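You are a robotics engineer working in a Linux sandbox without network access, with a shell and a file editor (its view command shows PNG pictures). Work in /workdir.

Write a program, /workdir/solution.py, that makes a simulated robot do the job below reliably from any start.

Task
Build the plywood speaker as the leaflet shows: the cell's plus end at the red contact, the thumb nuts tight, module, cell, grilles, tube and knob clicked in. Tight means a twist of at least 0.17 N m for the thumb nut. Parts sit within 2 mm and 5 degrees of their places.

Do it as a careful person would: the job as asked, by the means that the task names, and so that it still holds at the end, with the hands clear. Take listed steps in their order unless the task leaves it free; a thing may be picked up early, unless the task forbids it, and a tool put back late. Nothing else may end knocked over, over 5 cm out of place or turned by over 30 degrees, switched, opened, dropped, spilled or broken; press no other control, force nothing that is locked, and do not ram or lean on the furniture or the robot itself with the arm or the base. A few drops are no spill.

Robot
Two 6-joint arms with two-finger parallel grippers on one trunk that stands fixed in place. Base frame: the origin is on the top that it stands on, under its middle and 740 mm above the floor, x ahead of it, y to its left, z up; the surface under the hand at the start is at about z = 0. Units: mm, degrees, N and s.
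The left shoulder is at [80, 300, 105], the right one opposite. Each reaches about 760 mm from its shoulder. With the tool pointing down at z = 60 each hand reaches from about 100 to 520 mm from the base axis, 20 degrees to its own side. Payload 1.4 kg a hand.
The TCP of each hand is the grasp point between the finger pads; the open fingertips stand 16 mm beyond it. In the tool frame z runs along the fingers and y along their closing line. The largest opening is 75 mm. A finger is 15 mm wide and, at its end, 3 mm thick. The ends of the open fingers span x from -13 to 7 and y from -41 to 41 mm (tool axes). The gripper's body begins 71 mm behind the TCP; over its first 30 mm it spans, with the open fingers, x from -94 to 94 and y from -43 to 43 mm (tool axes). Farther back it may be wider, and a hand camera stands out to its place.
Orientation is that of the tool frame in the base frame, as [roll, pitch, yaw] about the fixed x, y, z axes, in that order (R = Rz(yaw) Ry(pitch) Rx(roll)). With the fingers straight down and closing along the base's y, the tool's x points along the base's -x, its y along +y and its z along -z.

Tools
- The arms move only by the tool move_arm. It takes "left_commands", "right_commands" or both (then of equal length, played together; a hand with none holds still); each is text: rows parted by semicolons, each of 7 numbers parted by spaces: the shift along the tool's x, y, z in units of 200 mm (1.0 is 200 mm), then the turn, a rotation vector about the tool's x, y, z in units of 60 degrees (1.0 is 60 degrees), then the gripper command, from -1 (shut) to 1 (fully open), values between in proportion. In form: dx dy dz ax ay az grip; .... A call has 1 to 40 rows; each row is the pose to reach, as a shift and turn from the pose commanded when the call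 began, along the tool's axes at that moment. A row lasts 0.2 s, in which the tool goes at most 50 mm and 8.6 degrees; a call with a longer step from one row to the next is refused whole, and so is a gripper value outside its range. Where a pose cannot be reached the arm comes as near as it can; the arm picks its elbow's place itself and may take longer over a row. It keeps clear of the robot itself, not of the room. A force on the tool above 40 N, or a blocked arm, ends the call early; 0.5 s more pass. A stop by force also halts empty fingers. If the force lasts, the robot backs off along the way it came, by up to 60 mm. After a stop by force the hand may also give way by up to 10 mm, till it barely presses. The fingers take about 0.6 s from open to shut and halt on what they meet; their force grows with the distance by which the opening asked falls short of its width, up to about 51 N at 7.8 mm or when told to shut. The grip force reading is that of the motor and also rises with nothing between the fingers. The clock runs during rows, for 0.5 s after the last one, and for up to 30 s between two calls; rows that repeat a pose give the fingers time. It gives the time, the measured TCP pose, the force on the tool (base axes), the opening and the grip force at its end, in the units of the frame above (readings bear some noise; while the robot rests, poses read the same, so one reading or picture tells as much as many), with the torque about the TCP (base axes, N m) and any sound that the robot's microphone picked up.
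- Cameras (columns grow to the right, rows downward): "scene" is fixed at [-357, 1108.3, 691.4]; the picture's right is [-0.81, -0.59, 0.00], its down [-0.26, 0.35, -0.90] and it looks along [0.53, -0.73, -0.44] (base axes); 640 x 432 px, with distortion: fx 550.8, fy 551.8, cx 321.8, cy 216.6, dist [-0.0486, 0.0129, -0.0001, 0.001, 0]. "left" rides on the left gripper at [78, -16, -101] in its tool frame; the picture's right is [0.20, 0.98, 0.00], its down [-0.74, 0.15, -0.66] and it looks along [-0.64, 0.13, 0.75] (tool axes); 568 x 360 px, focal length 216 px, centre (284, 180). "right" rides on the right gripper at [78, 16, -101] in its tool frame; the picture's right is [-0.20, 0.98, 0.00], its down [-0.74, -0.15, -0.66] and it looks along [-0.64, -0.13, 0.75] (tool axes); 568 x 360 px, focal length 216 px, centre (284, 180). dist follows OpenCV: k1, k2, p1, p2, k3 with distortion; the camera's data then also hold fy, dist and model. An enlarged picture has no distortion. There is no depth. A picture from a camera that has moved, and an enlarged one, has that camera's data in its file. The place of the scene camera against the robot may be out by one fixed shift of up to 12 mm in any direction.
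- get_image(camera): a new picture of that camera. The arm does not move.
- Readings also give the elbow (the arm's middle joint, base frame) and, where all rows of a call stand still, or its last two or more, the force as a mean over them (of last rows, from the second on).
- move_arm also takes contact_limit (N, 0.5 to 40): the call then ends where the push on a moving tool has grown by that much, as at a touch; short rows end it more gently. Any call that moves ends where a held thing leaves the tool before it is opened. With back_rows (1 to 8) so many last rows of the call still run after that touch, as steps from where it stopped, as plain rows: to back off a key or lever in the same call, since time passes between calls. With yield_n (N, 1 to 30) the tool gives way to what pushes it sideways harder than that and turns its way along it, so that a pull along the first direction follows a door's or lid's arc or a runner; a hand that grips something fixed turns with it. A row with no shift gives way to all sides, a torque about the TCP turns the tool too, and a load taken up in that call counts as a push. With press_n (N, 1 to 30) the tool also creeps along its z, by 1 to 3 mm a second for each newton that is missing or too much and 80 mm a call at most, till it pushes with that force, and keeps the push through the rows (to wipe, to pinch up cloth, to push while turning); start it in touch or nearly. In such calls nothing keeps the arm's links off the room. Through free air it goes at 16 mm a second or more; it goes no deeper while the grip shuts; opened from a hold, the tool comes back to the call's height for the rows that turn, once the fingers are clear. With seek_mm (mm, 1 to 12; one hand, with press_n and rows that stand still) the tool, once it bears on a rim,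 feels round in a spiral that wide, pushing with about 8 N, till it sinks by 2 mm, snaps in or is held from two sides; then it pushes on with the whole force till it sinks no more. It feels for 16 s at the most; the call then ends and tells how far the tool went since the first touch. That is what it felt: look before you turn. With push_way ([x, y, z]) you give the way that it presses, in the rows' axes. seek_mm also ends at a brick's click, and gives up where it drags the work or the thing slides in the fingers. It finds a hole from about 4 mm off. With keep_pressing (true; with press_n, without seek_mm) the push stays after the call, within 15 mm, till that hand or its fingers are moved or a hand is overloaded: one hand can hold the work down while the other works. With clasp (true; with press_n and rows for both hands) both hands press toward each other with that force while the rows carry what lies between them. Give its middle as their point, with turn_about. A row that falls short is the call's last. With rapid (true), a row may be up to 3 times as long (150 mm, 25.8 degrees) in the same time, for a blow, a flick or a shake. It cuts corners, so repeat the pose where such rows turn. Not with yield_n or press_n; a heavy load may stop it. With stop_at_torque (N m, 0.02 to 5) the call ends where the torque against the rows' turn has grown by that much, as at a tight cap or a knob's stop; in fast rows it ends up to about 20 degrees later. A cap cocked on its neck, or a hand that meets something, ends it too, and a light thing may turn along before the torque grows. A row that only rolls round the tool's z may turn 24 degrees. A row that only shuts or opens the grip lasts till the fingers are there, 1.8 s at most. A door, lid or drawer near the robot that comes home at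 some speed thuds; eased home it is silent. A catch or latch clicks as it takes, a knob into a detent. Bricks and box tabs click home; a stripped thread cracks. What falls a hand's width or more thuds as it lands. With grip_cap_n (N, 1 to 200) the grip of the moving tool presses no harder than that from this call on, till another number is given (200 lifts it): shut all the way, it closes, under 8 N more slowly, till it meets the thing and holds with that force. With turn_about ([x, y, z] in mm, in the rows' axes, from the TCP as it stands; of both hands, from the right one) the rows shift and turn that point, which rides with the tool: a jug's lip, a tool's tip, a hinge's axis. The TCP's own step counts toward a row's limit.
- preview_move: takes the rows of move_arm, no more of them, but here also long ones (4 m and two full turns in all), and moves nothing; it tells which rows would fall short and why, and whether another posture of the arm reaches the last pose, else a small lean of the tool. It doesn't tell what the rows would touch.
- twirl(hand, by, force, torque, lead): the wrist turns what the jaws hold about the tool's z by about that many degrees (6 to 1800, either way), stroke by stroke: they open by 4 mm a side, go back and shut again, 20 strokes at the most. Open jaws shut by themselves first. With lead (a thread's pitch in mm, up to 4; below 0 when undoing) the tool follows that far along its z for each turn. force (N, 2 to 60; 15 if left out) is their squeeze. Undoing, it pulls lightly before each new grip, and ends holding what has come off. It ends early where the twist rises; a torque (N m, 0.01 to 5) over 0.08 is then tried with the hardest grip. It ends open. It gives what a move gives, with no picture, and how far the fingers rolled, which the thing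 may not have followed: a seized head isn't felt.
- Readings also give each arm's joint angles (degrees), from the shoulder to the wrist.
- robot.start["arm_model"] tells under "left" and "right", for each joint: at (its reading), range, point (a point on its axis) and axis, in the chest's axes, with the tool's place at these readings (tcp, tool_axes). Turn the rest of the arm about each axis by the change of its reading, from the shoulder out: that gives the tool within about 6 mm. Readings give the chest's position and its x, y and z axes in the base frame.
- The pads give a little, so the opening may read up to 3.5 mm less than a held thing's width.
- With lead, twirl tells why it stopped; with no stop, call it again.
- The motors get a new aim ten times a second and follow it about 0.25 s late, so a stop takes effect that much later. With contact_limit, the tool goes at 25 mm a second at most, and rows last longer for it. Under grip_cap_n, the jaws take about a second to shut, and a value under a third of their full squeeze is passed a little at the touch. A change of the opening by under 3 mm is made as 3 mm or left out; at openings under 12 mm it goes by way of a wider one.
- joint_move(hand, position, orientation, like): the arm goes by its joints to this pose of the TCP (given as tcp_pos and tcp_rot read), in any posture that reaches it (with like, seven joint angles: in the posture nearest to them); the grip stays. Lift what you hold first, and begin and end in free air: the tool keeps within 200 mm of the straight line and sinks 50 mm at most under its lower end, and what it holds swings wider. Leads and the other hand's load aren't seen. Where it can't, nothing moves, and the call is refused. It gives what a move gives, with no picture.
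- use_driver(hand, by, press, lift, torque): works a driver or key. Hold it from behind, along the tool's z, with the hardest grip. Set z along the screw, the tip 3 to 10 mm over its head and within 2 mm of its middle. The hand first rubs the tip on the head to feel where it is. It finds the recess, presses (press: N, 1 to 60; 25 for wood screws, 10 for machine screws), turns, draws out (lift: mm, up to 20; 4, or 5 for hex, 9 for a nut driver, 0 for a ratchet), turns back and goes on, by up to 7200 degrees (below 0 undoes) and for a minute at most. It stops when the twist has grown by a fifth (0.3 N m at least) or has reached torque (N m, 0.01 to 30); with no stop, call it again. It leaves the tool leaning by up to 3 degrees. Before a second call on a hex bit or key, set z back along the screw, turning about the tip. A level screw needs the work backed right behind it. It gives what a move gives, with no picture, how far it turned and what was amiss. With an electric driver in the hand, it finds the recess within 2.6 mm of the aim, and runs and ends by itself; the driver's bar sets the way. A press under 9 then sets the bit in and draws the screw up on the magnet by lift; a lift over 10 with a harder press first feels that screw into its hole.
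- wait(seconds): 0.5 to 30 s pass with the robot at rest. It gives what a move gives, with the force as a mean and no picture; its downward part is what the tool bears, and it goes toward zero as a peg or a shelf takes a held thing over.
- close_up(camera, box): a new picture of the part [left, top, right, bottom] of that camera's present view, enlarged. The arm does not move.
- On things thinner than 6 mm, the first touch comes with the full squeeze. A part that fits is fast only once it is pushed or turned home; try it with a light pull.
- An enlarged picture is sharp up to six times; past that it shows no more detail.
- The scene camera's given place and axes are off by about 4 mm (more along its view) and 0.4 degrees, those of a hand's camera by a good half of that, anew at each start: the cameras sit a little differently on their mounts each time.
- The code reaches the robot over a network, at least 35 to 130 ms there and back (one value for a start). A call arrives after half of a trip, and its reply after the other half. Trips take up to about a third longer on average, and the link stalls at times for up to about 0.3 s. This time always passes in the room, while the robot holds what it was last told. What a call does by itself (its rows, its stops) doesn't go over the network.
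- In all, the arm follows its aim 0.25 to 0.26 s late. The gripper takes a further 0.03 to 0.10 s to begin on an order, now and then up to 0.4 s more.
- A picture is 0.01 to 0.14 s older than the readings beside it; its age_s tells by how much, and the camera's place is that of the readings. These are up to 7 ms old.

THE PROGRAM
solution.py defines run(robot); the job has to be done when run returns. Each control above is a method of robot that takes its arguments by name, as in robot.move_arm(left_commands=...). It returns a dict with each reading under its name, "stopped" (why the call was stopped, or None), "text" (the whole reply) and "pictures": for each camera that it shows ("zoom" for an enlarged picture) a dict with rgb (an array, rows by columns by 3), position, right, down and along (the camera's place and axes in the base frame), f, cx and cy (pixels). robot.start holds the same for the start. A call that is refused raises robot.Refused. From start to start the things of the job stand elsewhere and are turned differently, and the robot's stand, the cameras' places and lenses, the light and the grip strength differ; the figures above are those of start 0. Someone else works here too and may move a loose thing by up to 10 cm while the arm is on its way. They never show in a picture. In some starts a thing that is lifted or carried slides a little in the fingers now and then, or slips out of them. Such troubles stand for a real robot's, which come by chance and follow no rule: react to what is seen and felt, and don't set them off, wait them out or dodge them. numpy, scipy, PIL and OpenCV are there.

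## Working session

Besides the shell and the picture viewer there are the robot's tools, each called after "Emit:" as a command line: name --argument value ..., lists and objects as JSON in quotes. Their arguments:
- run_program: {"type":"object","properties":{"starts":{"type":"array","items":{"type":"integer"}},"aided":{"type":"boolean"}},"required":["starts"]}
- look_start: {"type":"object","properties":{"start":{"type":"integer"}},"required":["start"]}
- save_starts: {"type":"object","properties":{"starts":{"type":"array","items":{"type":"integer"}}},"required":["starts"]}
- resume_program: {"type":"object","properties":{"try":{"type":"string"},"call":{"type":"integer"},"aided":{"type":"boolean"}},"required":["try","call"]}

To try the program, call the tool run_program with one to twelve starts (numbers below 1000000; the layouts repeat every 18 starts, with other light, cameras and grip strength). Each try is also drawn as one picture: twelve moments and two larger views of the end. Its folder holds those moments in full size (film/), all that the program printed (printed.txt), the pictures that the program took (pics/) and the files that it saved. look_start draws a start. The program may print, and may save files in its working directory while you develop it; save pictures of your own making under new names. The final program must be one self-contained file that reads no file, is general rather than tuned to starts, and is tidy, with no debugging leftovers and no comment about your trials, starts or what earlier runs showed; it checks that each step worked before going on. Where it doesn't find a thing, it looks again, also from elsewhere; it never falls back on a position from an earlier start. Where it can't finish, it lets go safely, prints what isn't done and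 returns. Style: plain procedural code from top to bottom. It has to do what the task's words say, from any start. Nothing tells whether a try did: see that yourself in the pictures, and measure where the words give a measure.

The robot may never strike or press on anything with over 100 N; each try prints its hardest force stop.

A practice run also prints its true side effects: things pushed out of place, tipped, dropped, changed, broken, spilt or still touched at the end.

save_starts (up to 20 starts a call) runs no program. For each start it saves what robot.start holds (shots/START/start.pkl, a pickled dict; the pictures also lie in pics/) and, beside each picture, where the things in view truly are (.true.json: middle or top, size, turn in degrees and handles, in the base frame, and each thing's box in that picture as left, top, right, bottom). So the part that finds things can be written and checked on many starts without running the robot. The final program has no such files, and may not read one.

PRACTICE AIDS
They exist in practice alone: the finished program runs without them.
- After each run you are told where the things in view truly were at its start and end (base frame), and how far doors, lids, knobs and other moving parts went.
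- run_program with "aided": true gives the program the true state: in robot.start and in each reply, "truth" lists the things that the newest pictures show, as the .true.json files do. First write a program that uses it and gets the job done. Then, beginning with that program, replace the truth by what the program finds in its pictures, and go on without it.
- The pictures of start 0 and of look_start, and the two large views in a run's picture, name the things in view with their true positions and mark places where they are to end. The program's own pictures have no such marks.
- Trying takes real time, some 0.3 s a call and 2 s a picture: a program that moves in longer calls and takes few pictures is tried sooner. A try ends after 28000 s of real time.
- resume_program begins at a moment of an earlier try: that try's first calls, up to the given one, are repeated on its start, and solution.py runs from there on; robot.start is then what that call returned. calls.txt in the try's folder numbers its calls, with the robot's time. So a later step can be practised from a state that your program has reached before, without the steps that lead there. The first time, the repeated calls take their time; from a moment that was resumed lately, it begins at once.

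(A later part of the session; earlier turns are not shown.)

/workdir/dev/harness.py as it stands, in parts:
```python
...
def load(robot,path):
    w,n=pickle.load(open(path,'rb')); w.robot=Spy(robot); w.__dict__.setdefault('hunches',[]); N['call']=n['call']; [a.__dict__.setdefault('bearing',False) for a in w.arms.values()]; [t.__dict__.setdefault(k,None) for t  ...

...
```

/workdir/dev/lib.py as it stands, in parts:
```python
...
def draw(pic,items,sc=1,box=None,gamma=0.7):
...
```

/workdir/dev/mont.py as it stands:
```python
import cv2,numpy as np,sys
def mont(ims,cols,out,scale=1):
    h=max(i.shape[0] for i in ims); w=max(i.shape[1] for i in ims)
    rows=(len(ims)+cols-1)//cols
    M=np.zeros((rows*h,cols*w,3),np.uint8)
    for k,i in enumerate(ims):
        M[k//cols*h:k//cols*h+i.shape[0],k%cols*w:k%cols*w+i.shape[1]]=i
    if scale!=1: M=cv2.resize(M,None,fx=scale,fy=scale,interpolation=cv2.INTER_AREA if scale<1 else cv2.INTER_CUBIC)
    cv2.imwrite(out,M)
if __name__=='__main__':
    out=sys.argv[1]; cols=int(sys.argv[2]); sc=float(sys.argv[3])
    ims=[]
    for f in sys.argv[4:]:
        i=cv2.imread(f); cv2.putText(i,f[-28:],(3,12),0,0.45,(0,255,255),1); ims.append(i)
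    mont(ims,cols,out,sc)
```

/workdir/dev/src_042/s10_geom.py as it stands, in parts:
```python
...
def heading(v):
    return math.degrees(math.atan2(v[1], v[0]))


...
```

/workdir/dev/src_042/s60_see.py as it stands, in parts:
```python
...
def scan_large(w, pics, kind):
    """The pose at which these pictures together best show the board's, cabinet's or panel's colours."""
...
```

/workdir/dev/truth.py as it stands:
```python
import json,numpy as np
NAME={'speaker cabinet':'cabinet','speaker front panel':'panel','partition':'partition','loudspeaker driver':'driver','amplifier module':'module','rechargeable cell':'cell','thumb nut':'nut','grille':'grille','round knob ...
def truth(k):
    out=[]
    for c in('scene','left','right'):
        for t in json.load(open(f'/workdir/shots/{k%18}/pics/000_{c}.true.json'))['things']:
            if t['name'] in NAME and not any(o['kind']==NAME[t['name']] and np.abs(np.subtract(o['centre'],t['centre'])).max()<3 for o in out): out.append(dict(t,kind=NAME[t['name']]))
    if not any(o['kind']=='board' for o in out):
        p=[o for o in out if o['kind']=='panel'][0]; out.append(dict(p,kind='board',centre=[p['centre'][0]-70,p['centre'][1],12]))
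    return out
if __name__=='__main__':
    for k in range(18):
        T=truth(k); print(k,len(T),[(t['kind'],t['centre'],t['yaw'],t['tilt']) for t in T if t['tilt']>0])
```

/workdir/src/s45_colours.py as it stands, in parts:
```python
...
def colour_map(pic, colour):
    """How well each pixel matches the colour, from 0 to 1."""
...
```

Emit:
run_program --starts '[80,97,98,104,106]'

```text
start 80: the program ran to its end; ended at 170 s after 108 calls; force stops 0; side effects: none; picture: runs/048_start80/film.png
truly, at the start (base frame, mm): speaker cabinet middle [241.0, 41.0, 49.0], turned 89.0 degrees; speaker front panel middle [360.0, 23.0, 24.0], turned -90.0 degrees; partition middle [290.0, 223.0, 34.0], turned -90.0 degrees; loudspeaker driver middle [398.0, 223.0, 28.0], turned -90.0 degrees; partition middle [290.0, 283.0, 34.0], turned -90.0 degrees; loudspeaker driver middle [398.0, 308.0, 28.0], turned -90.0 degrees; amplifier module middle [180.0, 228.0, 39.0], turned -90.0 degrees; rechargeable cell middle [188.0, 280.0, 20.0], turned 9.0 degrees; thumb nut middle [164.0, -138.0, 19.0], turned -113.0 degrees; thumb nut middle [257.0, -179.0, 19.0], turned 111.0 degrees; thumb nut middle [175.0, -232.0, 19.0], turned -90.0 degrees; thumb nut middle [230.0, -232.0, 19.0], turned -90.0 degrees; grille middle [427.0, -193.0, 16.0], turned 173.0 degrees; grille middle [453.0, -285.0, 15.0], turned -89.0 degrees; bass tube middle [300.0, -182.0, 26.0], turned -90.0 degrees; round knob middle [294.0, -277.0, 19.0], turned -19.0 degrees
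truly, at the end (base frame, mm): speaker cabinet middle [191.0, 34.0, 49.0], turned -90.0 degrees; speaker front panel middle [360.0, 23.0, 24.0], turned -90.0 degrees; partition middle [290.0, 223.0, 34.0], turned -90.0 degrees; loudspeaker driver middle [398.0, 223.0, 28.0], turned -90.0 degrees; partition middle [290.0, 283.0, 34.0], turned -90.0 degrees; loudspeaker driver middle [398.0, 308.0, 28.0], turned -90.0 degrees; amplifier module middle [180.0, 228.0, 39.0], turned -90.0 degrees; rechargeable cell middle [188.0, 280.0, 20.0], turned 9.0 degrees; thumb nut middle [164.0, -138.0, 19.0], turned -113.0 degrees; thumb nut middle [257.0, -179.0, 19.0], turned 111.0 degrees; thumb nut middle [175.0, -232.0, 19.0], turned -90.0 degrees; thumb nut middle [230.0, -232.0, 19.0], turned -90.0 degrees; grille middle [427.0, -193.0, 16.0], turned 173.0 degrees; grille middle [453.0, -285.0, 15.0], turned -89.0 degrees; bass tube middle [300.0, -182.0, 26.0], turned -90.0 degrees; round knob middle [294.0, -277.0, 19.0], turned -19.0 degrees

start 97: the program ran to its end; ended at 170 s after 107 calls; force stops 0; side effects: none; picture: runs/048_start97/film.png
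truly, at the start (base frame, mm): speaker cabinet middle [223.0, -5.0, 49.0], turned 100.0 degrees; speaker front panel middle [410.0, -27.0, 24.0], turned -90.0 degrees; partition middle [340.0, 173.0, 34.0], turned -90.0 degrees; loudspeaker driver middle [448.0, 173.0, 28.0], turned -90.0 degrees; partition middle [340.0, 233.0, 34.0], turned -90.0 degrees; loudspeaker driver middle [421.0, 291.0, 28.0], turned 51.0 degrees; amplifier module middle [230.0, 178.0, 39.0], turned -90.0 degrees; rechargeable cell middle [192.0, 262.0, 20.0], turned -64.0 degrees; thumb nut middle [216.0, -218.0, 19.0], turned -56.0 degrees; thumb nut middle [296.0, -213.0, 19.0], turned -60.0 degrees; thumb nut middle [212.0, -344.0, 19.0], turned 84.0 degrees; thumb nut middle [248.0, -298.0, 19.0], turned -40.0 degrees; grille middle [440.0, -232.0, 16.0], turned -90.0 degrees; grille middle [507.0, -333.0, 14.0], turned -144.0 degrees; bass tube middle [350.0, -232.0, 26.0], turned -90.0 degrees; round knob middle [350.0, -302.0, 19.0], turned -90.0 degrees
truly, at the end (base frame, mm): speaker cabinet middle [239.0, 7.0, 49.0], turned -90.0 degrees; speaker front panel middle [410.0, -27.0, 24.0], turned -90.0 degrees; partition middle [340.0, 173.0, 34.0], turned -90.0 degrees; loudspeaker driver middle [448.0, 173.0, 28.0], turned -90.0 degrees; partition middle [340.0, 233.0, 34.0], turned -90.0 degrees; loudspeaker driver middle [421.0, 291.0, 28.0], turned 51.0 degrees; amplifier module middle [230.0, 178.0, 39.0], turned -90.0 degrees; rechargeable cell middle [192.0, 262.0, 20.0], turned -64.0 degrees; thumb nut middle [216.0, -218.0, 19.0], turned -56.0 degrees; thumb nut middle [296.0, -213.0, 19.0], turned -60.0 degrees; thumb nut middle [212.0, -344.0, 19.0], turned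 84.0 degrees; thumb nut middle [248.0, -298.0, 19.0], turned -40.0 degrees; grille middle [440.0, -232.0, 16.0], turned -90.0 degrees; grille middle [507.0, -333.0, 14.0], turned -144.0 degrees; bass tube middle [350.0, -232.0, 26.0], turned -90.0 degrees; round knob middle [350.0, -302.0, 19.0], turned -90.0 degrees

start 98: the program ran to its end; ended at 152 s after 99 calls; force stops 0; side effects: none; picture: runs/048_start98/film.png
truly, at the start (base frame, mm): speaker cabinet middle [241.0, 41.0, 49.0], turned 89.0 degrees; speaker front panel middle [360.0, 23.0, 24.0], turned -90.0 degrees; partition middle [290.0, 223.0, 34.0], turned -90.0 degrees; loudspeaker driver middle [398.0, 223.0, 28.0], turned -90.0 degrees; partition middle [290.0, 283.0, 34.0], turned -90.0 degrees; loudspeaker driver middle [398.0, 308.0, 28.0], turned -90.0 degrees; amplifier module middle [180.0, 228.0, 39.0], turned -90.0 degrees; rechargeable cell middle [188.0, 280.0, 20.0], turned 9.0 degrees; thumb nut middle [164.0, -138.0, 19.0], turned -113.0 degrees; thumb nut middle [257.0, -179.0, 19.0], turned 111.0 degrees; thumb nut middle [175.0, -232.0, 19.0], turned -90.0 degrees; thumb nut middle [230.0, -232.0, 19.0], turned -90.0 degrees; grille middle [427.0, -193.0, 16.0], turned 173.0 degrees; grille middle [453.0, -285.0, 15.0], turned -89.0 degrees; bass tube middle [300.0, -182.0, 26.0], turned -90.0 degrees; round knob middle [294.0, -277.0, 19.0], turned -19.0 degrees
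truly, at the end (base frame, mm): speaker cabinet middle [194.0, 32.0, 49.0], turned -91.0 degrees; speaker front panel middle [360.0, 23.0, 24.0], turned -90.0 degrees; partition middle [290.0, 223.0, 34.0], turned -90.0 degrees; loudspeaker driver middle [398.0, 223.0, 28.0], turned -90.0 degrees; partition middle [290.0, 283.0, 34.0], turned -90.0 degrees; loudspeaker driver middle [398.0, 308.0, 28.0], turned -90.0 degrees; amplifier module middle [180.0, 228.0, 39.0], turned -90.0 degrees; rechargeable cell middle [188.0, 280.0, 20.0], turned 9.0 degrees; thumb nut middle [164.0, -138.0, 19.0], turned -113.0 degrees; thumb nut middle [257.0, -179.0, 19.0], turned 111.0 degrees; thumb nut middle [175.0, -232.0, 19.0], turned -90.0 degrees; thumb nut middle [230.0, -232.0, 19.0], turned -90.0 degrees; grille middle [427.0, -193.0, 16.0], turned 173.0 degrees; grille middle [453.0, -285.0, 15.0], turned -89.0 degrees; bass tube middle [300.0, -182.0, 26.0], turned -90.0 degrees; round knob middle [294.0, -277.0, 19.0], turned -19.0 degrees

start 104: the program ran to its end; ended at 114 s after 79 calls; force stops 0; side effects: none; picture: runs/048_start104/film.png
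truly, at the start (base frame, mm): speaker cabinet middle [226.0, -13.0, 49.0], turned 56.0 degrees; speaker front panel middle [410.0, -27.0, 24.0], turned -90.0 degrees; partition middle [340.0, 173.0, 34.0], turned -90.0 degrees; loudspeaker driver middle [448.0, 173.0, 28.0], turned -90.0 degrees; partition middle [340.0, 233.0, 34.0], turned -90.0 degrees; loudspeaker driver middle [493.0, 308.0, 28.0], turned 171.0 degrees; amplifier module middle [230.0, 178.0, 39.0], turned -90.0 degrees; rechargeable cell middle [209.0, 320.0, 20.0], turned -7.0 degrees; thumb nut middle [225.0, -227.0, 19.0], turned -90.0 degrees; thumb nut middle [269.0, -190.0, 19.0], turned -10.0 degrees; thumb nut middle [225.0, -282.0, 19.0], turned -90.0 degrees; thumb nut middle [280.0, -282.0, 19.0], turned -90.0 degrees; grille middle [440.0, -232.0, 16.0], turned -90.0 degrees; grille middle [440.0, -322.0, 16.0], turned -90.0 degrees; bass tube middle [350.0, -232.0, 26.0], turned -90.0 degrees; round knob middle [350.0, -302.0, 19.0], turned -90.0 degrees
truly, at the end (base frame, mm): speaker cabinet middle [270.0, 9.0, 49.0], turned -90.0 degrees; speaker front panel middle [410.0, -27.0, 24.0], turned -90.0 degrees; partition middle [340.0, 173.0, 34.0], turned -90.0 degrees; loudspeaker driver middle [448.0, 173.0, 28.0], turned -90.0 degrees; partition middle [340.0, 233.0, 34.0], turned -90.0 degrees; loudspeaker driver middle [493.0, 308.0, 28.0], turned 171.0 degrees; amplifier module middle [230.0, 178.0, 39.0], turned -90.0 degrees; rechargeable cell middle [209.0, 320.0, 20.0], turned -7.0 degrees; thumb nut middle [225.0, -227.0, 19.0], turned -90.0 degrees; thumb nut middle [269.0, -190.0, 19.0], turned -10.0 degrees; thumb nut middle [225.0, -282.0, 19.0], turned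 -90.0 degrees; thumb nut middle [280.0, -282.0, 19.0], turned -90.0 degrees; grille middle [440.0, -232.0, 16.0], turned -90.0 degrees; grille middle [440.0, -322.0, 16.0], turned -90.0 degrees; bass tube middle [350.0, -232.0, 26.0], turned -90.0 degrees; round knob middle [350.0, -302.0, 19.0], turned -90.0 degrees

start 106: the program ran to its end; ended at 112 s after 77 calls; force stops 0; side effects: none; picture: runs/048_start106/film.png
truly, at the start (base frame, mm): speaker cabinet middle [203.0, -45.0, 44.0], turned 131.0 degrees; speaker front panel middle [410.0, -27.0, 24.0], turned -90.0 degrees; partition middle [340.0, 173.0, 34.0], turned -90.0 degrees; loudspeaker driver middle [448.0, 173.0, 28.0], turned -90.0 degrees; partition middle [340.0, 233.0, 34.0], turned -90.0 degrees; loudspeaker driver middle [494.0, 316.0, 28.0], turned -171.0 degrees; amplifier module middle [230.0, 178.0, 39.0], turned -90.0 degrees; rechargeable cell middle [230.0, 268.0, 22.0], turned -90.0 degrees; thumb nut middle [225.0, -227.0, 19.0], turned -90.0 degrees; thumb nut middle [280.0, -227.0, 19.0], turned -90.0 degrees; thumb nut middle [198.0, -264.0, 19.0], turned -75.0 degrees; thumb nut middle [311.0, -337.0, 19.0], turned -133.0 degrees; grille middle [480.0, -218.0, 16.0], turned 96.0 degrees; grille middle [440.0, -322.0, 16.0], turned -90.0 degrees; bass tube middle [350.0, -232.0, 26.0], turned -90.0 degrees; round knob middle [345.0, -285.0, 19.0], turned -10.0 degrees
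truly, at the end (base frame, mm): speaker cabinet middle [238.0, 10.0, 49.0], turned -90.0 degrees; speaker front panel middle [410.0, -27.0, 24.0], turned -90.0 degrees; partition middle [340.0, 173.0, 34.0], turned -90.0 degrees; loudspeaker driver middle [448.0, 173.0, 28.0], turned -90.0 degrees; partition middle [340.0, 233.0, 34.0], turned -90.0 degrees; loudspeaker driver middle [494.0, 316.0, 28.0], turned -171.0 degrees; amplifier module middle [230.0, 178.0, 39.0], turned -90.0 degrees; rechargeable cell middle [230.0, 268.0, 22.0], turned -90.0 degrees; thumb nut middle [225.0, -227.0, 19.0], turned -90.0 degrees; thumb nut middle [280.0, -227.0, 19.0], turned -90.0 degrees; thumb nut middle [198.0, -264.0, 19.0], turned -75.0 degrees; thumb nut middle [311.0, -337.0, 19.0], turned -133.0 degrees; grille middle [480.0, -218.0, 16.0], turned 96.0 degrees; grille middle [440.0, -322.0, 16.0], turned -90.0 degrees; bass tube middle [350.0, -232.0, 26.0], turned -90.0 degrees; round knob middle [345.0, -285.0, 19.0], turned -10.0 degrees
```

```bash
cd /workdir; grep -v "^\[[0-9]*\] *\(nut\|grille\|tube\|knob\|cell\|module\|driver\|partition\)" runs/048_start104/log.txt | cut -c1-220 | tail -50
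```

```text
[54] board (378.1 -31.5 11.0) yaw -1.0 tilt 0.0 merit 0.0
[54] panel (416.2 -31.8 27.4) yaw -90.7 tilt 0.1 merit 0.0
[54] cabinet (232.2 -15.7 72.4) yaw 55.4 tilt 0.2 merit 0.0
[54] SAVED survey call 54 t 42.3
[54] PLAN cabinet (232 -16 72) left cost 5.2 lean 0 stop None t=42
[55] travel left (271.9 -43.3 121.3) q (51 27 73 84 90 110) miss (-0.1 0.3 -0.6 0.6 -0.6 -0.1)
[56] fit#1 cabinet z1.0 e0.90 c1.00 n393 s1.8 d (0.8 -2.1 -0.1) (-0.5 -0.1 -0.0)
[56] fit#2 panel z1.0 e0.89 c1.00 n306 s0.7 d (-0.1 -0.2 0.4) (-0.0 -0.2 0.0)
[56] fit#3 board z1.0 e0.69 c0.33 n32 s1.2 d (0.1 -0.0 -0.6) (-0.1 0.1 -0.3)
[57] settle True tol 1.5 (-0.2 -0.5 1.9) (0.0 0.0 -0.1)
[58] fit#4 cabinet z1.0 e0.91 c1.00 n361 s2.0 d (-0.2 -1.7 0.6) (-0.3 0.1 -0.1)
[58] fit#5 panel z1.0 e0.92 c1.00 n248 s1.2 d (-0.2 -0.7 0.7) (0.0 -0.2 -0.0)
[60] settle True tol 0.8 (-0.2 0.5 -0.0) (-0.2 -0.1 0.1)
[61] open_to 0 gap 5.7 force 57
[63]  fit#6 cabinet z1.2 e0.89 c1.00 n252 s0.6 d (-0.1 -0.5 -0.1) (-0.1 0.1 -0.1)
[63] held (0.8 48.8 2.1) z (-0.000 0.000 -1.000) gap 5.7
[64] travel left (226.8 5.4 84.9) q (62 25 84 75 89 -25) miss (0.0 0.5 0.7 -0.5 -1.0 -0.2)
[65] fit#7 panel z1.0 e0.93 c1.00 n149 s2.7 d (0.5 2.9 1.0) (-0.2 0.1 0.1)
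[65] fit#8 board z1.0 e0.78 c0.33 n63 s2.0 d (0.0 -0.1 0.1) (-0.5 0.3 -0.3)
[66]  fit#9 cabinet z1.2 e0.90 c0.99 n256 s0.6 d (-0.2 -0.0 0.1) (0.1 0.2 -0.0)
[66] held (0.8 48.8 1.9) z (0.000 0.003 -1.000) gap 5.7
[71] settle True tol 2.0 (-1.5 -1.0 0.1) (-0.2 0.6 0.3)
[72] dip 5 (228.3 4.5 74.5) (-3.1 3.3 1.3)
[74] open_to 25 gap 24.6 force 0
[76] fit#10 cabinet z1.0 e0.90 c0.97 n400 s0.5 d (-0.8 0.5 -0.1) (0.1 -0.7 0.1)
[76] fit#11 panel z1.0 e0.93 c1.00 n258 s1.8 d (-1.0 -1.2 -0.9) (-0.2 0.2 -0.3)
[76] fit#12 board z1.0 e0.86 c0.35 n109 s3.6 d (2.5 -0.1 -0.2) (-0.1 0.4 0.5)
[79] travel left (238.1 372.9 161.0) q (-20 -7 104 87 92 -6) miss (-0.1 -0.3 -0.1 0.2 0.9 0.1)
[79] END t=114 wall 497 cpu 171
[79] SAVED end call 79 t 113.7
```

```bash
cd /workdir; cat src/s65_survey.py; ls runs/048_start104/ runs/048_start104/dbg; for s in 80 97 98 106; do grep "board (" runs/048_start$s/log.txt; grep "fit#.* board" runs/048_start$s/log.txt | head -3; done
```

```text
# ---------------------------------------------------------------- finding the things

LANDMARKS = ("board", "panel", "cabinet")
SMALL_KINDS = [kind for kind in KINDS if kind not in LANDMARKS]
TILES = ((0, 0, 300, 190), (268, 0, 568, 190))
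TURN_ROUND = pose(rz(180))
# Views of the left hand as x, y, z, yaw and tilt; the right hand's are their mirror images.
VIEWS = ((215, 140, 166, -20, 0), (300, 90, 150, -55, 8), (380, 200, 150, 0, 8), (390, 350, 150, 20, 8),
         (300, 270, 160, 0, 0), (215, 290, 160, 0, -12))
PARKED = (240, 370, 160, 10, 0)


def add_landmark(w, name, T):
    w.marks[name] = new_thing(name, "base", T)
    w.things.append(w.marks[name])
    loosen(w, name, {"board": [18, 18, 0.3, 0.02, 0.02, 2], "panel": [15, 15, 4, 0.08, 0.08, 5],
                     "cabinet": [15, 15, 3, 2, 2, 5]}[name], forget=True)


def standing_marks(w):
    return [name for name in LANDMARKS[::-1] if name in w.marks and w.marks[name].frame == "base"]


def support(found):
    """How many more edges speak for a fit than against it."""
    return found["count"] * (1 - 0.45 / max(found["share"], 0.01))


def turned_round(w, pics, name):
    """Evidence that a landmark stands the other way round than is thought."""
    thing, evidence = w.marks[name], 0.0
    shape = SHAPES[thing.kind]
    for pic in pics:
        guess = inv(pic["camera"]) @ thing.pose
        hiders = blockers(w, pic, shape, guess, thing)
        for sign, T in ((-1, guess), (1, guess @ TURN_ROUND)):
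            found = refine(pic, shape, T, T, np.diag([2, 2, 2, 20, 20, 20.0]), hiders, (1.5, 1.0))
            evidence += sign * support(found)
    return evidence


def turn_round(w, name):
    w.marks[name].pose = w.marks[name].pose @ TURN_ROUND
    signs = np.ones(100)
    signs[SLOTS[name]] = [-1, -1, 1, -1, -1, 1]
    w.cov = w.cov * np.outer(signs, signs)


def merit_of(found):
    return found["share"] * found["colour"] * min(1.0, 4.5 / max(found["strain"], 1)) ** 2


def middle_of(w, thing):
    return apply(pose_of(w, thing), bounds(SHAPES[thing.kind])[0])


def overlaps(w, thing):
    """Whether a thing would have its middle inside a known thing."""
    others = [t for t in w.things if t is not thing and t.kind != "board"]
    return any((planes[:, :3] @ apply(inv(pose_of(w, t)), middle_of(w, thing)) + planes[:, 3]).max() < 3
               for t in others for planes in SHAPES[t.kind]["solids"])


def evidence_for(w, pics, thing):
    """What all the pictures that should show the thing say for it (above 0) or against it."""
    T, shape, total = pose_of(w, thing), SHAPES[thing.kind], 0.0
    for pic in pics:
        guess = inv(pic["camera"]) @ T
        shown = len(visible_edges(pic, shape, guess, blockers(w, pic, shape, guess, thing))[0])
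        if shown > 40:
            found = fit_thing(w, pic, thing, T, spread_for(T, [2.5, 2.5, 1.5, 1.5, 1.5, 3]))
            total += min(shown / 120, 1) * (merit_of(found) - 0.52)
    return total


def headings(kind, T):
    """Pose T and, for a squat thing on its side, whose colours hardly tell which way it points, turns of it."""
    middle = apply(T, bounds(SHAPES[kind])[0])
    squat = kind not in ("cell", "partition") and abs(T[2, 2]) < 0.7
    return [pose(rz(a), middle) @ shift(*-middle) @ T for a in ((0, -18, 18, -36, 36) if squat else (0,))]


def find_in(w, pics, kind, rests):
    """Things of this kind that the pictures show and that are not yet known, the surest first."""
    sightings, distinct = [], []
    for pic in pics:
        for T in scan_small(w, pic, kind, rests):
            thing = new_thing(kind)
            found = max((fit_thing(w, pic, thing, U, spread_for(U, [4, 4, 1.5, 2.5, 2.5, 8])) for U in headings(kind, T)), key=merit_of)
            set_pose(w, thing, found["pose"], "board")
            sightings.append((merit_of(found) * min(found["count"], 250) ** 0.3, thing))
    for _, thing in sorted(sightings, key=lambda sighting: -sighting[0]):
        gaps = [norm(middle_of(w, thing) - middle_of(w, other)) for other in distinct]
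        if min(gaps, default=99) > 5 and sum(gap < 20 for gap in gaps) < 2 and len(distinct) < KINDS[kind][0] * 2 + 5:
            distinct.append(thing)
            thing.merit = evidence_for(w, pics, thing)
    return sorted(distinct, key=lambda thing: -thing.merit)


def adopt(w, sightings):
    """Take on the surest sightings, as far as things of their kinds are missing; the others stay as hunches."""
    for thing in sorted(sightings, key=lambda thing: -thing.merit):
        known = sum(other.kind == thing.kind for other in w.things)
        if thing.merit > 0.05 and known < KINDS[thing.kind][0] and not overlaps(w, thing):
            set_pose(w, thing, at_ease(w, thing, pose_of(w, thing)), "board")
            w.things.append(thing)
        else:
            w.hunches.append(thing)


def replay(w, views):
    """Learn from the landmarks in pictures that were taken earlier, and note where their cameras were."""
    now, plays = w.reading, {hand: arm.play for hand, arm in w.arms.items()}
    for view in views:
        take_reading(w, view.reading)
        w.arms[view.hand].play = view.play
        for name in standing_marks(w):
            track(w, view.pics[0], name)
        view.camera = inv(w.marks["board"].pose) @ true_camera(w.arms[view.hand])
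    take_reading(w, now)
    for hand, arm in w.arms.items():
        arm.play = plays[hand]
    for view in views:
        for pic in view.pics:
            pic["camera"] = w.marks["board"].pose @ view.camera


def study_views(w, views):
    """Find the board, panel and cabinet in these views, and learn the arms' errors from them."""
    for name in LANDMARKS:
        add_landmark(w, name, scan_large(w, [view.pics[0] for view in views], name))
    first_doubt = w.cov.copy()
    replay(w, views)
    for name in ("panel", "cabinet"):
        if turned_round(w, [pic for view in views for pic in view.pics[1:]], name) > 0:
            turn_round(w, name)
    w.cov = 0.9 * w.cov + 0.1 * first_doubt
    replay(w, views[::-1])
    replay(w, views)


def view_pose(hand, view):
    x, y, z, yaw, tilt = view
    return tool((x, y * SIDE[hand], z), yaw * SIDE[hand], tilt)


def park(w, hand):
    arm = w.arms[hand]
    goal = joints_for(arm, view_pose(hand, PARKED))
    if np.abs(goal - arm.q).max() > 5:
        travel(w, hand, goal)


def reach(w, hand, goal):
    """Travel with the other hand out of the way, unless that one is holding the work down."""
    if not w.arms[OTHER[hand]].bearing:
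        park(w, OTHER[hand])
    travel(w, hand, goal)


def take_view(w, hand):
    arm, wide = w.arms[hand], take_picture(w, hand)
    if arm.balance is None:
        arm.balance = wide["balance"] = white_balance(wide)
    return SimpleNamespace(hand=hand, reading=w.reading, play=arm.play,
                           pics=[wide] + [take_picture(w, hand, box) for box in TILES])


def survey(w):
    """Look over the whole board with both hands and find all that belongs to the job."""
    views = []
    for hand, arm in w.arms.items():
        for view in VIEWS:
            travel(w, hand, joints_for(arm, view_pose(hand, view)))
            if view is VIEWS[0]:
                calibrate_fingers(w, hand)
            views.append(take_view(w, hand))
        park(w, hand)
    study_views(w, views)
    w.surveyed = True
    tiles = [pic for view in views for pic in view.pics[1:]]
    views.clear()
    for kinds in (SMALL_KINDS[:5], SMALL_KINDS[5:]):
        adopt(w, [thing for kind in kinds for thing in find_in(w, tiles, kind, KINDS[kind][2])])
runs/048_start104/:
calls.txt
dbg
film
film.png
log.txt
pics
printed.txt
solution.py
state_end.pkl
state_survey.pkl
views.pkl

runs/048_start104/dbg:
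001_cabinet.jpg
002_panel.jpg
003_board.jpg
004_cabinet.jpg
005_panel.jpg
006_cabinet.jpg
007_panel.jpg
008_board.jpg
009_cabinet.jpg
010_cabinet.jpg
011_panel.jpg
012_board.jpg
[54] board (284.9 26.9 11.0) yaw 0.5 tilt 0.0 merit 0.0
[56]  fit#2 board z1.0 e0.81 c0.76 n178 s0.7 d (-0.0 -0.3 0.5) (0.1 0.0 0.0)
[60]  fit#4 board z1.0 e0.78 c0.78 n175 s1.5 d (-0.1 -0.7 0.9) (0.0 -0.0 -0.1)
[63] fit#10 board z1.0 e0.87 c1.00 n145 s0.7 d (0.2 -0.0 -0.3) (-0.0 -0.2 -0.0)
[54] board (339.2 -30.8 11.0) yaw -1.2 tilt 0.0 merit 0.0
[56]  fit#3 board z1.0 e0.70 c0.90 n292 s2.1 d (-1.2 -0.4 0.4) (0.1 0.5 0.1)
[60]  fit#6 board z1.0 e0.72 c0.90 n300 s1.4 d (-0.7 -0.2 0.5) (0.1 0.2 0.1)
[63] fit#12 board z1.0 e0.62 c1.00 n88 s2.0 d (0.5 0.5 0.8) (-0.2 0.3 0.0)
[54] board (285.3 28.5 11.0) yaw 0.6 tilt 0.0 merit 0.0
[56] fit#3 board z1.0 e0.89 c1.00 n154 s0.4 d (0.0 0.0 0.2) (-0.0 -0.1 0.0)
[59] fit#6 board z1.0 e0.89 c0.97 n132 s0.6 d (0.1 -0.0 0.1) (-0.0 -0.2 0.0)
[66] fit#9 board z1.0 e0.82 c0.89 n216 s3.1 d (-1.7 0.2 2.2) (-0.2 -0.3 -0.2)
[54] board (333.7 -25.3 11.1) yaw -0.1 tilt 0.0 merit 0.0
[56] fit#3 board z1.0 e0.65 c0.92 n66 s1.0 d (0.1 -0.0 0.5) (-0.2 -0.0 -0.1)
[59] fit#6 board z1.0 e0.67 c0.51 n36 s0.6 d (-0.0 0.0 0.4) (-0.0 -0.1 -0.1)
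[66] fit#9 board z1.0 e0.57 c0.62 n47 s1.1 d (-0.3 -0.2 0.4) (0.2 -0.1 0.2)
```

```bash
cd /workdir; cat src/s60_see.py; cat dev/t_sv.py; grep -n "def board_shape" -A22 src/s40_shapes.py
```

```text
# ---------------------------------------------------------------- seeing

def new_thing(kind, frame="base", T=np.eye(4)):
    return SimpleNamespace(kind=kind, frame=frame, pose=T, merit=0.0, done=False, shunned=[], misses=0, seat=None, home=None)


def frame_pose(w, frame):
    if frame in SIDE:
        return true_tool(w.arms[frame])
    return np.eye(4) if frame == "base" else pose_of(w, w.marks[frame])


def pose_of(w, thing):
    """A thing's pose in the base frame; it is kept in the frame of the board, cabinet or hand that has it."""
    return frame_pose(w, thing.frame) @ thing.pose


def set_pose(w, thing, T, frame):
    thing.frame, thing.pose = frame, inv(frame_pose(w, frame)) @ T


def take_picture(w, hand, box=None):
    """A picture, or a close-up, with where its camera truly was and what the fingers hid."""
    arm = w.arms[hand]
    if box is None:
        pic = call(w, "get_image", camera=hand)["pictures"][hand]
    else:
        pic = call(w, "close_up", camera=hand, box=[float(v) for v in box])["pictures"]["zoom"]
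    return dict(pic, hand=hand, balance=arm.balance, camera=true_camera(arm),
                fingers=(fingers_shape(arm.gap), inv(camera_mount(arm)), 0.8))


def zoom_on(w, hand, points, margin=8.0, most=3.6):
    """A close-up of these points of the base frame, or None if they are not in view."""
    seen = apply(inv(true_camera(w.arms[hand])), points)
    uv = seen[:, :2] / np.maximum(seen[:, 2:], 1) * 216 + [284, 180]
    pad = margin * 216 / max(np.median(seen[:, 2]), 40)
    low, high = np.clip(uv.min(0) - pad, 0, [568, 360]), np.clip(uv.max(0) + pad, 0, [568, 360])
    if (high - low).min() < 2 * pad:
        return None
    size = np.array([568, 360]) * max(((high - low) / [568, 360]).max(), 1 / most)
    corner = np.clip((low + high - size) / 2, 0, [568, 360] - size)
    return take_picture(w, hand, np.r_[corner, corner + size])


def bounds(shape):
    corners = np.vstack(shape["corners"])
    middle = (corners.min(0) + corners.max(0)) / 2
    return middle, norm(corners - middle, axis=1).max()


def blockers(w, pic, shape, T, thing=None):
    """The fingers and the other things that may hide a shape at pose T in the camera's frame."""
    to_camera, found = inv(pic["camera"]), [pic["fingers"]]
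    middle, radius = bounds(shape)
    target = apply(T, middle)
    for other in w.things:
        U = to_camera @ pose_of(w, other)
        centre, size = bounds(SHAPES[other.kind])
        centre = apply(U, centre)
        cone = sum(math.degrees(math.asin(min(1, r / norm(c)))) for r, c in ((radius, target), (size, centre)))
        if other is not thing and angle_between(centre, target) < cone:
            found.append((SHAPES[other.kind], U, -0.6 if other.kind in ("board", "speaker") else 0.3))
    return found


def colour_share(pic, shape, T, hiders):
    """How well the picture has the shape's colours where they should show."""
    eye, matches = inv(T)[:3, 3], []
    for colour, points, normals in shape["patches"]:
        uv = np.round(project(pic, apply(T, points))).astype(int)
        keep = (uv >= 0).all(1) & (uv < pic["rgb"].shape[1::-1]).all(1)
        keep &= ((eye - points) * normals).sum(1) > 0.25 * norm(eye - points, axis=1)
        keep &= ~hidden(shape["solids"], eye, points + 2.5 * normals, -0.5)
        for other, U, margin in hiders:
            keep &= ~hidden(other["solids"], inv(U)[:3, 3], apply(inv(U) @ T, points), margin)
        matches += list(colour_map(pic, colour)[uv[keep, 1], uv[keep, 0]])
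    return float(np.mean(matches)) if matches else 0.5


def fit_thing(w, pic, thing, T, spread):
    """Fit a thing near pose T of the base frame; the result also holds the pose found there.

    A small part looks a little larger or smaller with the light, so its size says little of its distance."""
    camera, shape, small = pic["camera"], SHAPES[thing.kind], thing.kind in SMALL_KINDS
    guess = inv(camera) @ T
    hiders = blockers(w, pic, shape, guess, thing)
    ray = np.r_[inv(guess)[:3, 3], 0, 0, 0] * 0.013 * small
    if thing.kind in ROUND:
        spread = spread * np.outer(*[[1, 1, 1, 1, 1, 0.01]] * 2)
    spread = spread + np.outer(ray, ray)
    found = fit(pic, shape, guess, spread, hiders, 5 if small else 1)
    off = to_vector(inv(guess) @ found["T"])
    found["pose"] = camera @ pose(found["T"][:3, :3], found["T"][:3, 3] * (1 + 0.013 * ray @ inv(spread) @ off))
    found["strain"] = math.sqrt(off @ inv(spread) @ off)
    found["colour"] = colour_share(pic, shape, found["T"], hiders)
    return found


def spread_for(T, sigmas):
    """A covariance in the frame of pose T from sigmas along and about the base axes."""
    R = np.kron(np.eye(2), T[:3, :3])
    return R.T @ np.diag(np.square(sigmas)) @ R


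def calibrate_fingers(w, hand):
    """See where the open fingers stand in the hand's camera."""
    arm = w.arms[hand]
    pic = take_picture(w, hand, (160, 90, 408, 247))
    guess, H = expected(w, arm, "fingers")
    found = fit(pic, fingers_shape(arm.gap), guess, H @ w.cov @ H.T + 4 * FIT_FLOOR)
    if found["share"] > 0.35:
        learn(w, arm, "fingers", found)


def track(w, pic, name):
    """Fit a landmark where it is expected and learn from that. None: too little of it is in view."""
    arm, thing = w.arms[pic["hand"]], w.marks[name]
    guess, H = expected(w, arm, name)
    shape, pic["camera"] = SHAPES[thing.kind], true_camera(arm)
    if len(visible_edges(pic, shape, guess, blockers(w, pic, shape, guess, thing))[0]) < 40:
        return None
    doubt = H @ w.cov @ H.T
    found = fit_thing(w, pic, thing, thing.pose, 2 * doubt + np.diag(np.square([0.7, 0.7, 0.7, 0.3, 0.3, 0.3])))
    off = to_vector(inv(guess) @ found["T"])
    surprise = off @ inv(doubt + fit_noise(found)) @ off
    good = found["share"] > (0.3 if name == "board" else 0.42) and found["count"] > 25 and surprise < 60
    if good:
        learn(w, arm, name, found)
        pic["camera"] = true_camera(arm)
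    return good


def ground_height(w, xy, tilt=0):
    """The height of the mat or the table at these places, for a thing at this tilt; NaN where it cannot rest so."""
    if "board" not in w.marks:
        return np.zeros(len(xy))
    board = w.marks["board"].pose
    beyond = (np.abs((xy - board[:2, 3]) @ board[:2, :2]) - [160, 360]).max(1)
    if tilt == LEANING:
        return np.where(np.abs(beyond - 5) < 25, 0.0, np.nan)
    return np.where(beyond < 0, board[2, 3], 0.0)


def covered(w, pic, kinds):
    """A mask of what the gripper and the known things of these kinds cover in the picture."""
    mask = np.zeros(pic["rgb"].shape[:2], np.uint8)
    placed = [pic["fingers"][:2]]
    placed += [(SHAPES[t.kind], inv(pic["camera"]) @ pose_of(w, t)) for t in w.things if t.kind in kinds]
    for shape, T in placed:
        for corners in shape["corners"]:
            seen = apply(T, corners)
            if seen[:, 2].max() > 20:
                outline = np.clip(project(pic, seen), -20000, 20000).astype(np.int32)
                cv2.fillConvexPoly(mask, cv2.convexHull(outline), 1)
    return cv2.dilate(mask, np.ones((5, 5), np.uint8))


def blot(pic, mask, points, radius):
    """Mark in the mask what lies within so many mm of these points of the base frame."""
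    for point in apply(inv(pic["camera"]), points):
        cv2.circle(mask, project(pic, point).clip(-999, 1999).astype(int), int(radius * pic["f"] / max(point[2], 60)), 1, -1)


def look_up(pic, image, seen):
    """The image's values at points of the camera's frame; -1 outside the picture."""
    uv = project(pic, seen).astype(np.float32)
    flat = np.round(uv).astype(np.int32)
    inside = (flat >= 0).all(-1) & (flat < image.shape[::-1]).all(-1)
    return np.where(inside, image[flat[..., 1] * inside, flat[..., 0] * inside], -1)


def colour_votes(pic, shape, maps, R, places):
    """For the shape turned by R at each place: its patches' summed match, and how many show and should."""
    origins = apply(inv(pic["camera"]), places).astype(np.float32)
    R = (pic["camera"][:3, :3].T @ R).astype(np.float32)
    votes = np.zeros((3, len(places)))
    for colour, points, normals in shape["patches"]:
        values = look_up(pic, maps[colour], origins[:, None] + points.astype(np.float32) @ R.T)
        facing = origins @ (normals @ R.T).T < -0.25 * norm(origins, axis=1, keepdims=True)
        votes += [(facing * values.clip(0, 1)).sum(1), (facing & (values >= 0)).sum(1), facing.sum(1)]
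    return votes


def masked_maps(pic, shape, unseen):
    return {colour: np.where(unseen, -1, colour_map(pic, colour)) for colour, _, _ in shape["patches"]}


def ground_grid(w, area, step):
    places = np.mgrid[area[0]:area[1]:step, area[2]:area[3]:step].reshape(2, -1).T
    return np.c_[places, ground_height(w, places)]


def scan_large(w, pics, kind):
    """The pose at which these pictures together best show the board's, cabinet's or panel's colours."""
    shape, height = SHAPES[kind], KINDS[kind.replace("speaker", "cabinet")][2][0][1]
    places = ground_grid(w, (200, 440, -200, 240) if kind == "board" else (100, 520, -240, 280), 10)
    places[:, 2] = 11 * (kind != "board") + height
    maps = [masked_maps(pic, shape, covered(w, pic, []) | ((colour_map(pic, "plain") < 0.5) & (kind == "board"))) for pic in pics]
    best = (-1.0, None)
    for yaws in (np.arange(-3, 4, 3) if kind == "board" else np.arange(0, 180, 12), np.arange(-9, 10, 3)):
        if best[1] is not None:
            places, yaws = best[1][:3, 3] + np.mgrid[-16:17:4, -16:17:4, :1].reshape(3, -1).T, yaws + heading(best[1][:, 0])
        for yaw in yaws:
            match, shown, full = sum(colour_votes(pic, shape, m, rz(yaw), places) for pic, m in zip(pics, maps))
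            scores = (match - 0.62 * shown) / np.sqrt(shown + 0.05 * full + 1)
            if scores.max() > best[0]:
                best = (scores.max(), pose(rz(yaw), places[scores.argmax()]))
    return best[1]


def scan_small(w, pic, kind, rests):
    """Poses on the mat or table at which the picture has this kind's colours, the best first."""
    shape, main = SHAPES[kind], SHAPES[kind]["patches"][0][0]
    middle, radius = bounds(shape)
    unseen = covered(w, pic, [k for k in SHAPES if k != "board"])
    if main == "wood":
        blot(pic, unseen, apply(w.marks["board"].pose, frame_points(158, 358, -4, 4)), 8)
    if main == "dark":
        bars = [(x, y + side, z) for x in range(-48, 49, 4) for y in (200, 260) for side in (-4, 4) for z in (2, 9)]
        blot(pic, unseen, apply(w.marks["board"].pose, bars), 4)
    maps = masked_maps(pic, shape, unseen)
    from_main = cv2.distanceTransform((cv2.blur(maps[main], (5, 5)) < 0.5).astype(np.uint8), cv2.DIST_L2, 3)
    grid = ground_grid(w, (60, 620, -560, 600), 3 if radius < 25 else 4)
    grid = grid[apply(inv(w.marks["board"].pose), grid)[:, 0] < 225]
    ways = np.array([rz(a)[:, 0] for a in range(0, 360, 30)])
    results = []
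    for tilt, height in rests:
        places = np.c_[grid[:, :2], ground_height(w, grid[:, :2], tilt) + height]
        places = places[np.isfinite(places[:, 2])]
        centres = apply(inv(pic["camera"]), places + [0, 0, (tipped(kind, 0, tilt) @ middle)[2]])
        gaps = look_up(pic, from_main, centres) * centres[:, 2] / pic["f"]
        places = places[(gaps >= 0) & (gaps < 12) & (centres[:, 2] > 0)]
        turn = 360 if tilt % 180 else KINDS[kind][1]
        for yaw in np.arange(0, max(turn, 1), 15 if turn < 360 or tilt != LEANING else 45) if len(places) else ():
            R = tipped(kind, yaw, tilt)
            match, shown, full = colour_votes(pic, shape, maps, R, places)
            scores = match / np.maximum(shown, 0.8 * np.maximum(full, 1))
            top = np.flatnonzero(scores > 0.6)
            outline = apply(inv(pic["camera"]), places[top, None] + np.vstack(shape["corners"])[::2] @ R.T)
            outmost = np.argmax(outline / outline[..., 2:] @ ways.T, axis=1)
            halo = np.take_along_axis(outline, outmost[..., None], axis=1) + 4 * ways
            scores = scores[top] - 0.6 * look_up(pic, maps[main], halo).clip(0, 1).mean(1)
            results += [(scores[k], pose(R, places[top[k]])) for k in np.argsort(-scores)[:40] if scores[k] > 0.55]
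    best = []
    for score, T in sorted(results, key=lambda result: -result[0]):
        rivals = [U for _, U in best if norm(U[:2, 3] - T[:2, 3]) < radius]
        if len(best) < 8 and len(rivals) < 2 and all(norm(to_vector(inv(U) @ T)[3:]) > 17 for U in rivals):
            best.append((score, T))
    return [T for _, T in best]
# full offline survey on runs/017 views
from lib import *
from truth import truth
import sys
for a in sys.argv[1:]:
    k=int(a); w,views=pickle.load(open(sorted(glob.glob(f'/workdir/runs/*_start{k}/views.pkl'))[-1],'rb')); TR=truth(k); t0=time.time()
    study_views(w,views); w.surveyed=True; t1=time.time()
    B=[t for t in TR if t['kind']=='board'][0]; org=np.r_[B['centre'][:2],11]; s=''
    for n in('cabinet','panel'):
        t=[t for t in TR if t['kind']==n][0]; T=inv(w.marks['board'].pose)@w.marks[n].pose
        s+=' %s %.0f/%.0f'%(n[:3],norm((T[:3,3]+org-t['centre'])[:2]),wrap(heading(T[:3,0])-t['yaw']))
    pics=[p for v in views for p in v.pics[1:]]; ALL=[]
    for kinds in (SMALL_KINDS[:5],SMALL_KINDS[5:]):
        S=[th for kind in kinds for th in find_in(w,pics,kind,KINDS[kind][2])]; adopt(w,S); ALL+=S
    for kind in SMALL_KINDS:
        out=[]; rej=0; tr=[t for t in TR if t['kind']==kind]
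        for th in [t for t in ALL if t.kind==kind]:
            c=apply(th.pose,bounds(SHAPES[kind])[0]); ok=any(th is t for t in w.things)
            d=min([norm(c+org-t['centre']) for t in tr],default=-1)
            if ok or (not rej and not overlaps(w,th) and th.merit>-.3): out.append('%s%.0f:%.1f'%('('*(not ok),d,th.merit)); rej+=not ok
        s+=' %s%s %s%s|'%(kind[:3],'?'*(KINDS[kind][0]-len(tr)),' '.join(out),' MISS'*(KINDS[kind][0]-sum(t.kind==kind for t in w.things)))
    print(k,'%.0f+%.0fs'%(t1-t0,time.time()-t1),s,flush=True)
    for v in views:
      for p in v.pics:
        for x in('tones','distances','colours'): p.pop(x,0)
    pickle.dump((w,views),open(f'/tmp/ws{k}.pkl','wb'))
93:def board_shape():
94-    """The project board with its fixed holders; origin in the middle of the mat, x away from the robot."""
95-    s = new_shape()
96-    add_box(s, (-160, 160), (-360, 360), (-11, -1), edges=False)
97-    add_rectangle(s, -156, 156, -356, 356, 0, 5)
98-    add_rectangle(s, -159.7, 159.7, -359.3, 359.3, -1, 7)
99-    for y in (200, 260):
100-        add_box(s, (-50, 50), (y - 6.4, y + 6.4), (0, 11), step=4)
101-    for y in (200, 285):
102-        add_round(s, 0, 21, 7.4, 21, 108, y, 3)
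103-        add_circle(s, 108, y, 7.4, 21, 3)
104-        add_circle(s, 108, y, 7.4, 16.6, 3)
105-    for y in (275, 315):
106-        for xs, height in (((-121, -99), 2), ((-121.5, -119), 11), ((-101, -98.5), 11)):
107-            add_box(s, xs, (y - 2.5, y + 2.5), (0, height), edges=False)
108-    for x, y in ((-115, -200), (-115, -255), (-60, -200), (-60, -255)):
109-        add_round(s, 0, 2.2, 5, 1.5, x, y, outline=False)
110-    add_box(s, (-126, -94), (181, 229), (0, 8), edges=False)
111-    add_box(s, (-4.3, 24.3), (-219.3, -190.7), (0, 9.4), step=4)
112-    return s
113-
114-
115-def fingers_shape(gap):
```

```bash
cd /workdir/dev; export OMP_NUM_THREADS=1; cat > t_bd.py <<'E'
# board scan diagnosis
from lib import *
w,views=pickle.load(open(f'/workdir/runs/{sys.argv[1]}/views.pkl','rb'))
pics=[v.pics[0] for v in views]
T=scan_large(w,pics,'board'); print(T[:3,3],heading(T[:3,0]))
ims=[]
for p in pics[1:4]+pics[7:10]:
    im=draw(p,[(SHAPES['board'],inv(p['camera'])@T,[])])
    m=colour_map(p,SHAPES['board']['patches'][0][0]); ims+= [cv2.resize(im,None,fx=.7,fy=.7), cv2.resize(np.dstack([(m*255).astype(np.uint8),(colour_map(p,'plain')*255).astype(np.uint8),(m*255).astype(np.uint8)]),None,fx=.7,fy=.7)]
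cv2.imwrite('/workdir/v/a.png',np.vstack([np.hstack(ims[i:i+4]) for i in range(0,12,4)]))
print([(c,len(p)) for c,p,n in SHAPES['board']['patches']])
E
python3 t_bd.py 048_start104; grep -n "board" ../src/s45_colours.py; sed -n 1,75p ../src/s45_colours.py
```

```text
21:    paint("board", "mat", frame_points(146, 346, 0, 30))
22:    paint("board", "not mat", frame_points(174, 374, -11, 30))
67:# that leans on the board's edge has the table as its ground.
70:    "board": (1, 360, [(0, 11)]),
# ---------------------------------------------------------------- the parts' colours and ways of lying

def paint(kind, colour, points, normals=(0, 0, 1)):
    points = np.array(points, float)
    SHAPES[kind]["patches"].append((colour, points, np.broadcast_to(normals, points.shape)))


def paint_ring(kind, colour, z, radius, count, slope=90):
    """A ring of colour whose faces look up by slope."""
    ways = np.array([rz(a)[:, 0] for a in np.arange(count) * 360 / count])
    normals = ways * math.cos(math.radians(slope)) + [0, 0, math.sin(math.radians(slope))]
    paint(kind, colour, ways * radius + [0, 0, z], normals)


def frame_points(half_x, half_y, z, step):
    along_x = [(x, side * half_y, z) for x in np.linspace(-half_x, half_x, int(2 * half_x / step) + 1) for side in (-1, 1)]
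    return along_x + [(side * half_x, y, z) for y in np.linspace(-half_y, half_y, int(2 * half_y / step) + 1) for side in (-1, 1)]


def paint_parts():
    paint("board", "mat", frame_points(146, 346, 0, 30))
    paint("board", "not mat", frame_points(174, 374, -11, 30))
    paint("cabinet", "wood", frame_points(131, 48, 0, 16) + [(x, y, -20) for x in (-100, -70, 70, 100) for y in (-20, 20)])
    for z, facing in ((0, -1), (-60, 1)):
        beside = np.array(frame_points(147, 64, z, 24))
        paint("cabinet", "not wood", beside, np.trunc(beside / [147, 64, 99]) * facing + [0, 0, 0.25])
    paint("speaker", "teal", frame_points(112, 46, 5, 16))
    paint("panel", "teal", frame_points(130, 47, 0, 18) + [(x, y, 0) for x in (-50, -25, 25, 50) for y in (-25, 0, 25)])
    paint("panel", "not teal", frame_points(145, 62, 0, 28) + [(x, y, 0) for x in (-90, -78, 78, 90) for y in (-6, 6)])
    for side in (-1, 1):
        paint("partition", "wood", [(2 * side, y, z) for y in (-41, -20, 0, 20, 41) for z in (-5, -19, -33)], (side, 0, 0))
    paint("partition", "wood", [(0, y, 0) for y in (-42, -20, 0, 20, 42)])
    paint("module", "green", [(4.6 * a, 4.6 * b, 12) for a, b in CORNERS] * 3)
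    paint("module", "blue", [(-21, -4, 0), (-13, -13, 0), (-12, -2, 0), (0, -13, 0), (12, -13, 0), (12, -6, 0),
                             (22, -14, 0), (-22, -14, 0), (22, 13, 0), (0, 14, 0), (-6, 13, 0), (6, 13, 0)])
    paint("module", "dark", [(-16.2 + 3 * a, 9.3 + 3 * b, 8) for a, b in CORNERS])
    for z in (-29, -19, -9, 1, 10):
        paint_ring("cell", "purple", z, 8, 8, 0)
    for z in (18, 23, 28):
        paint_ring("cell", "not purple", z, 8, 8, 0)
    paint_ring("nut", "gold", 0, 7.5, 10)
    paint_ring("nut", "gold", -5, 10, 10, 0)
    paint_ring("nut", "gold", -10, 8.5, 10, -90)
    paint_ring("driver", "dark", 0, 23.5, 12)
    paint_ring("driver", "gold", -2, 12.5, 12)
    paint_ring("driver", "dark", -3, 25.5, 12, 0)
    paint_ring("driver", "dark", -12, 19, 12, -20)
    paint_ring("driver", "dark", -6, 23.5, 12, -90)
    paint_ring("driver", "dark", -18, 17, 12, -20)
    paint_ring("driver", "not dark", -34, 8, 5, -90)
    paint_ring("grille", "dark", 0, 27.5, 16)
    paint_ring("grille", "not dark", -10, 38, 16)
    paint_ring("grille", "dark", 0, 2, 3)
    paint_ring("grille", "dark", -5, 29, 16, 0)
    paint_ring("grille", "dark", -10, 28, 16, -90)
    paint_ring("tube", "red", 0, 12.5, 12)
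    paint_ring("tube", "red", -3.5, 14.5, 10, 0)
    paint_ring("tube", "red", -16, 11, 10, 0)
    paint_ring("knob", "steel", 0, 6.5, 8)
    paint_ring("knob", "steel", 0, 2, 3)


paint_parts()

# For each kind: how many there are, the turn about its z after which it looks the same (0: any), and the
# ways in which it rests, as a tilt about its y axis and the height of its origin over the ground. A thing
# that leans on the board's edge has the table as its ground.
LEANING = 19
KINDS = {
    "board": (1, 360, [(0, 11)]),
    "panel": (1, 360, [(0, 15)]),
    "cabinet": (1, 360, [(0, 60)]),
    "module": (1, 360, [(0, 10)]),
    "cell": (1, 0, [(90, 10)]),
    "tube": (1, 0, [(0, 30)]),Traceback (most recent call last):
  File "/workdir/dev/t_bd.py", line 3, in <module>
    w,views=pickle.load(open(f'/workdir/runs/{sys.argv[1]}/views.pkl','rb'))
                                              ^^^
NameError: name 'sys' is not defined. Did you forget to import 'sys'?
```

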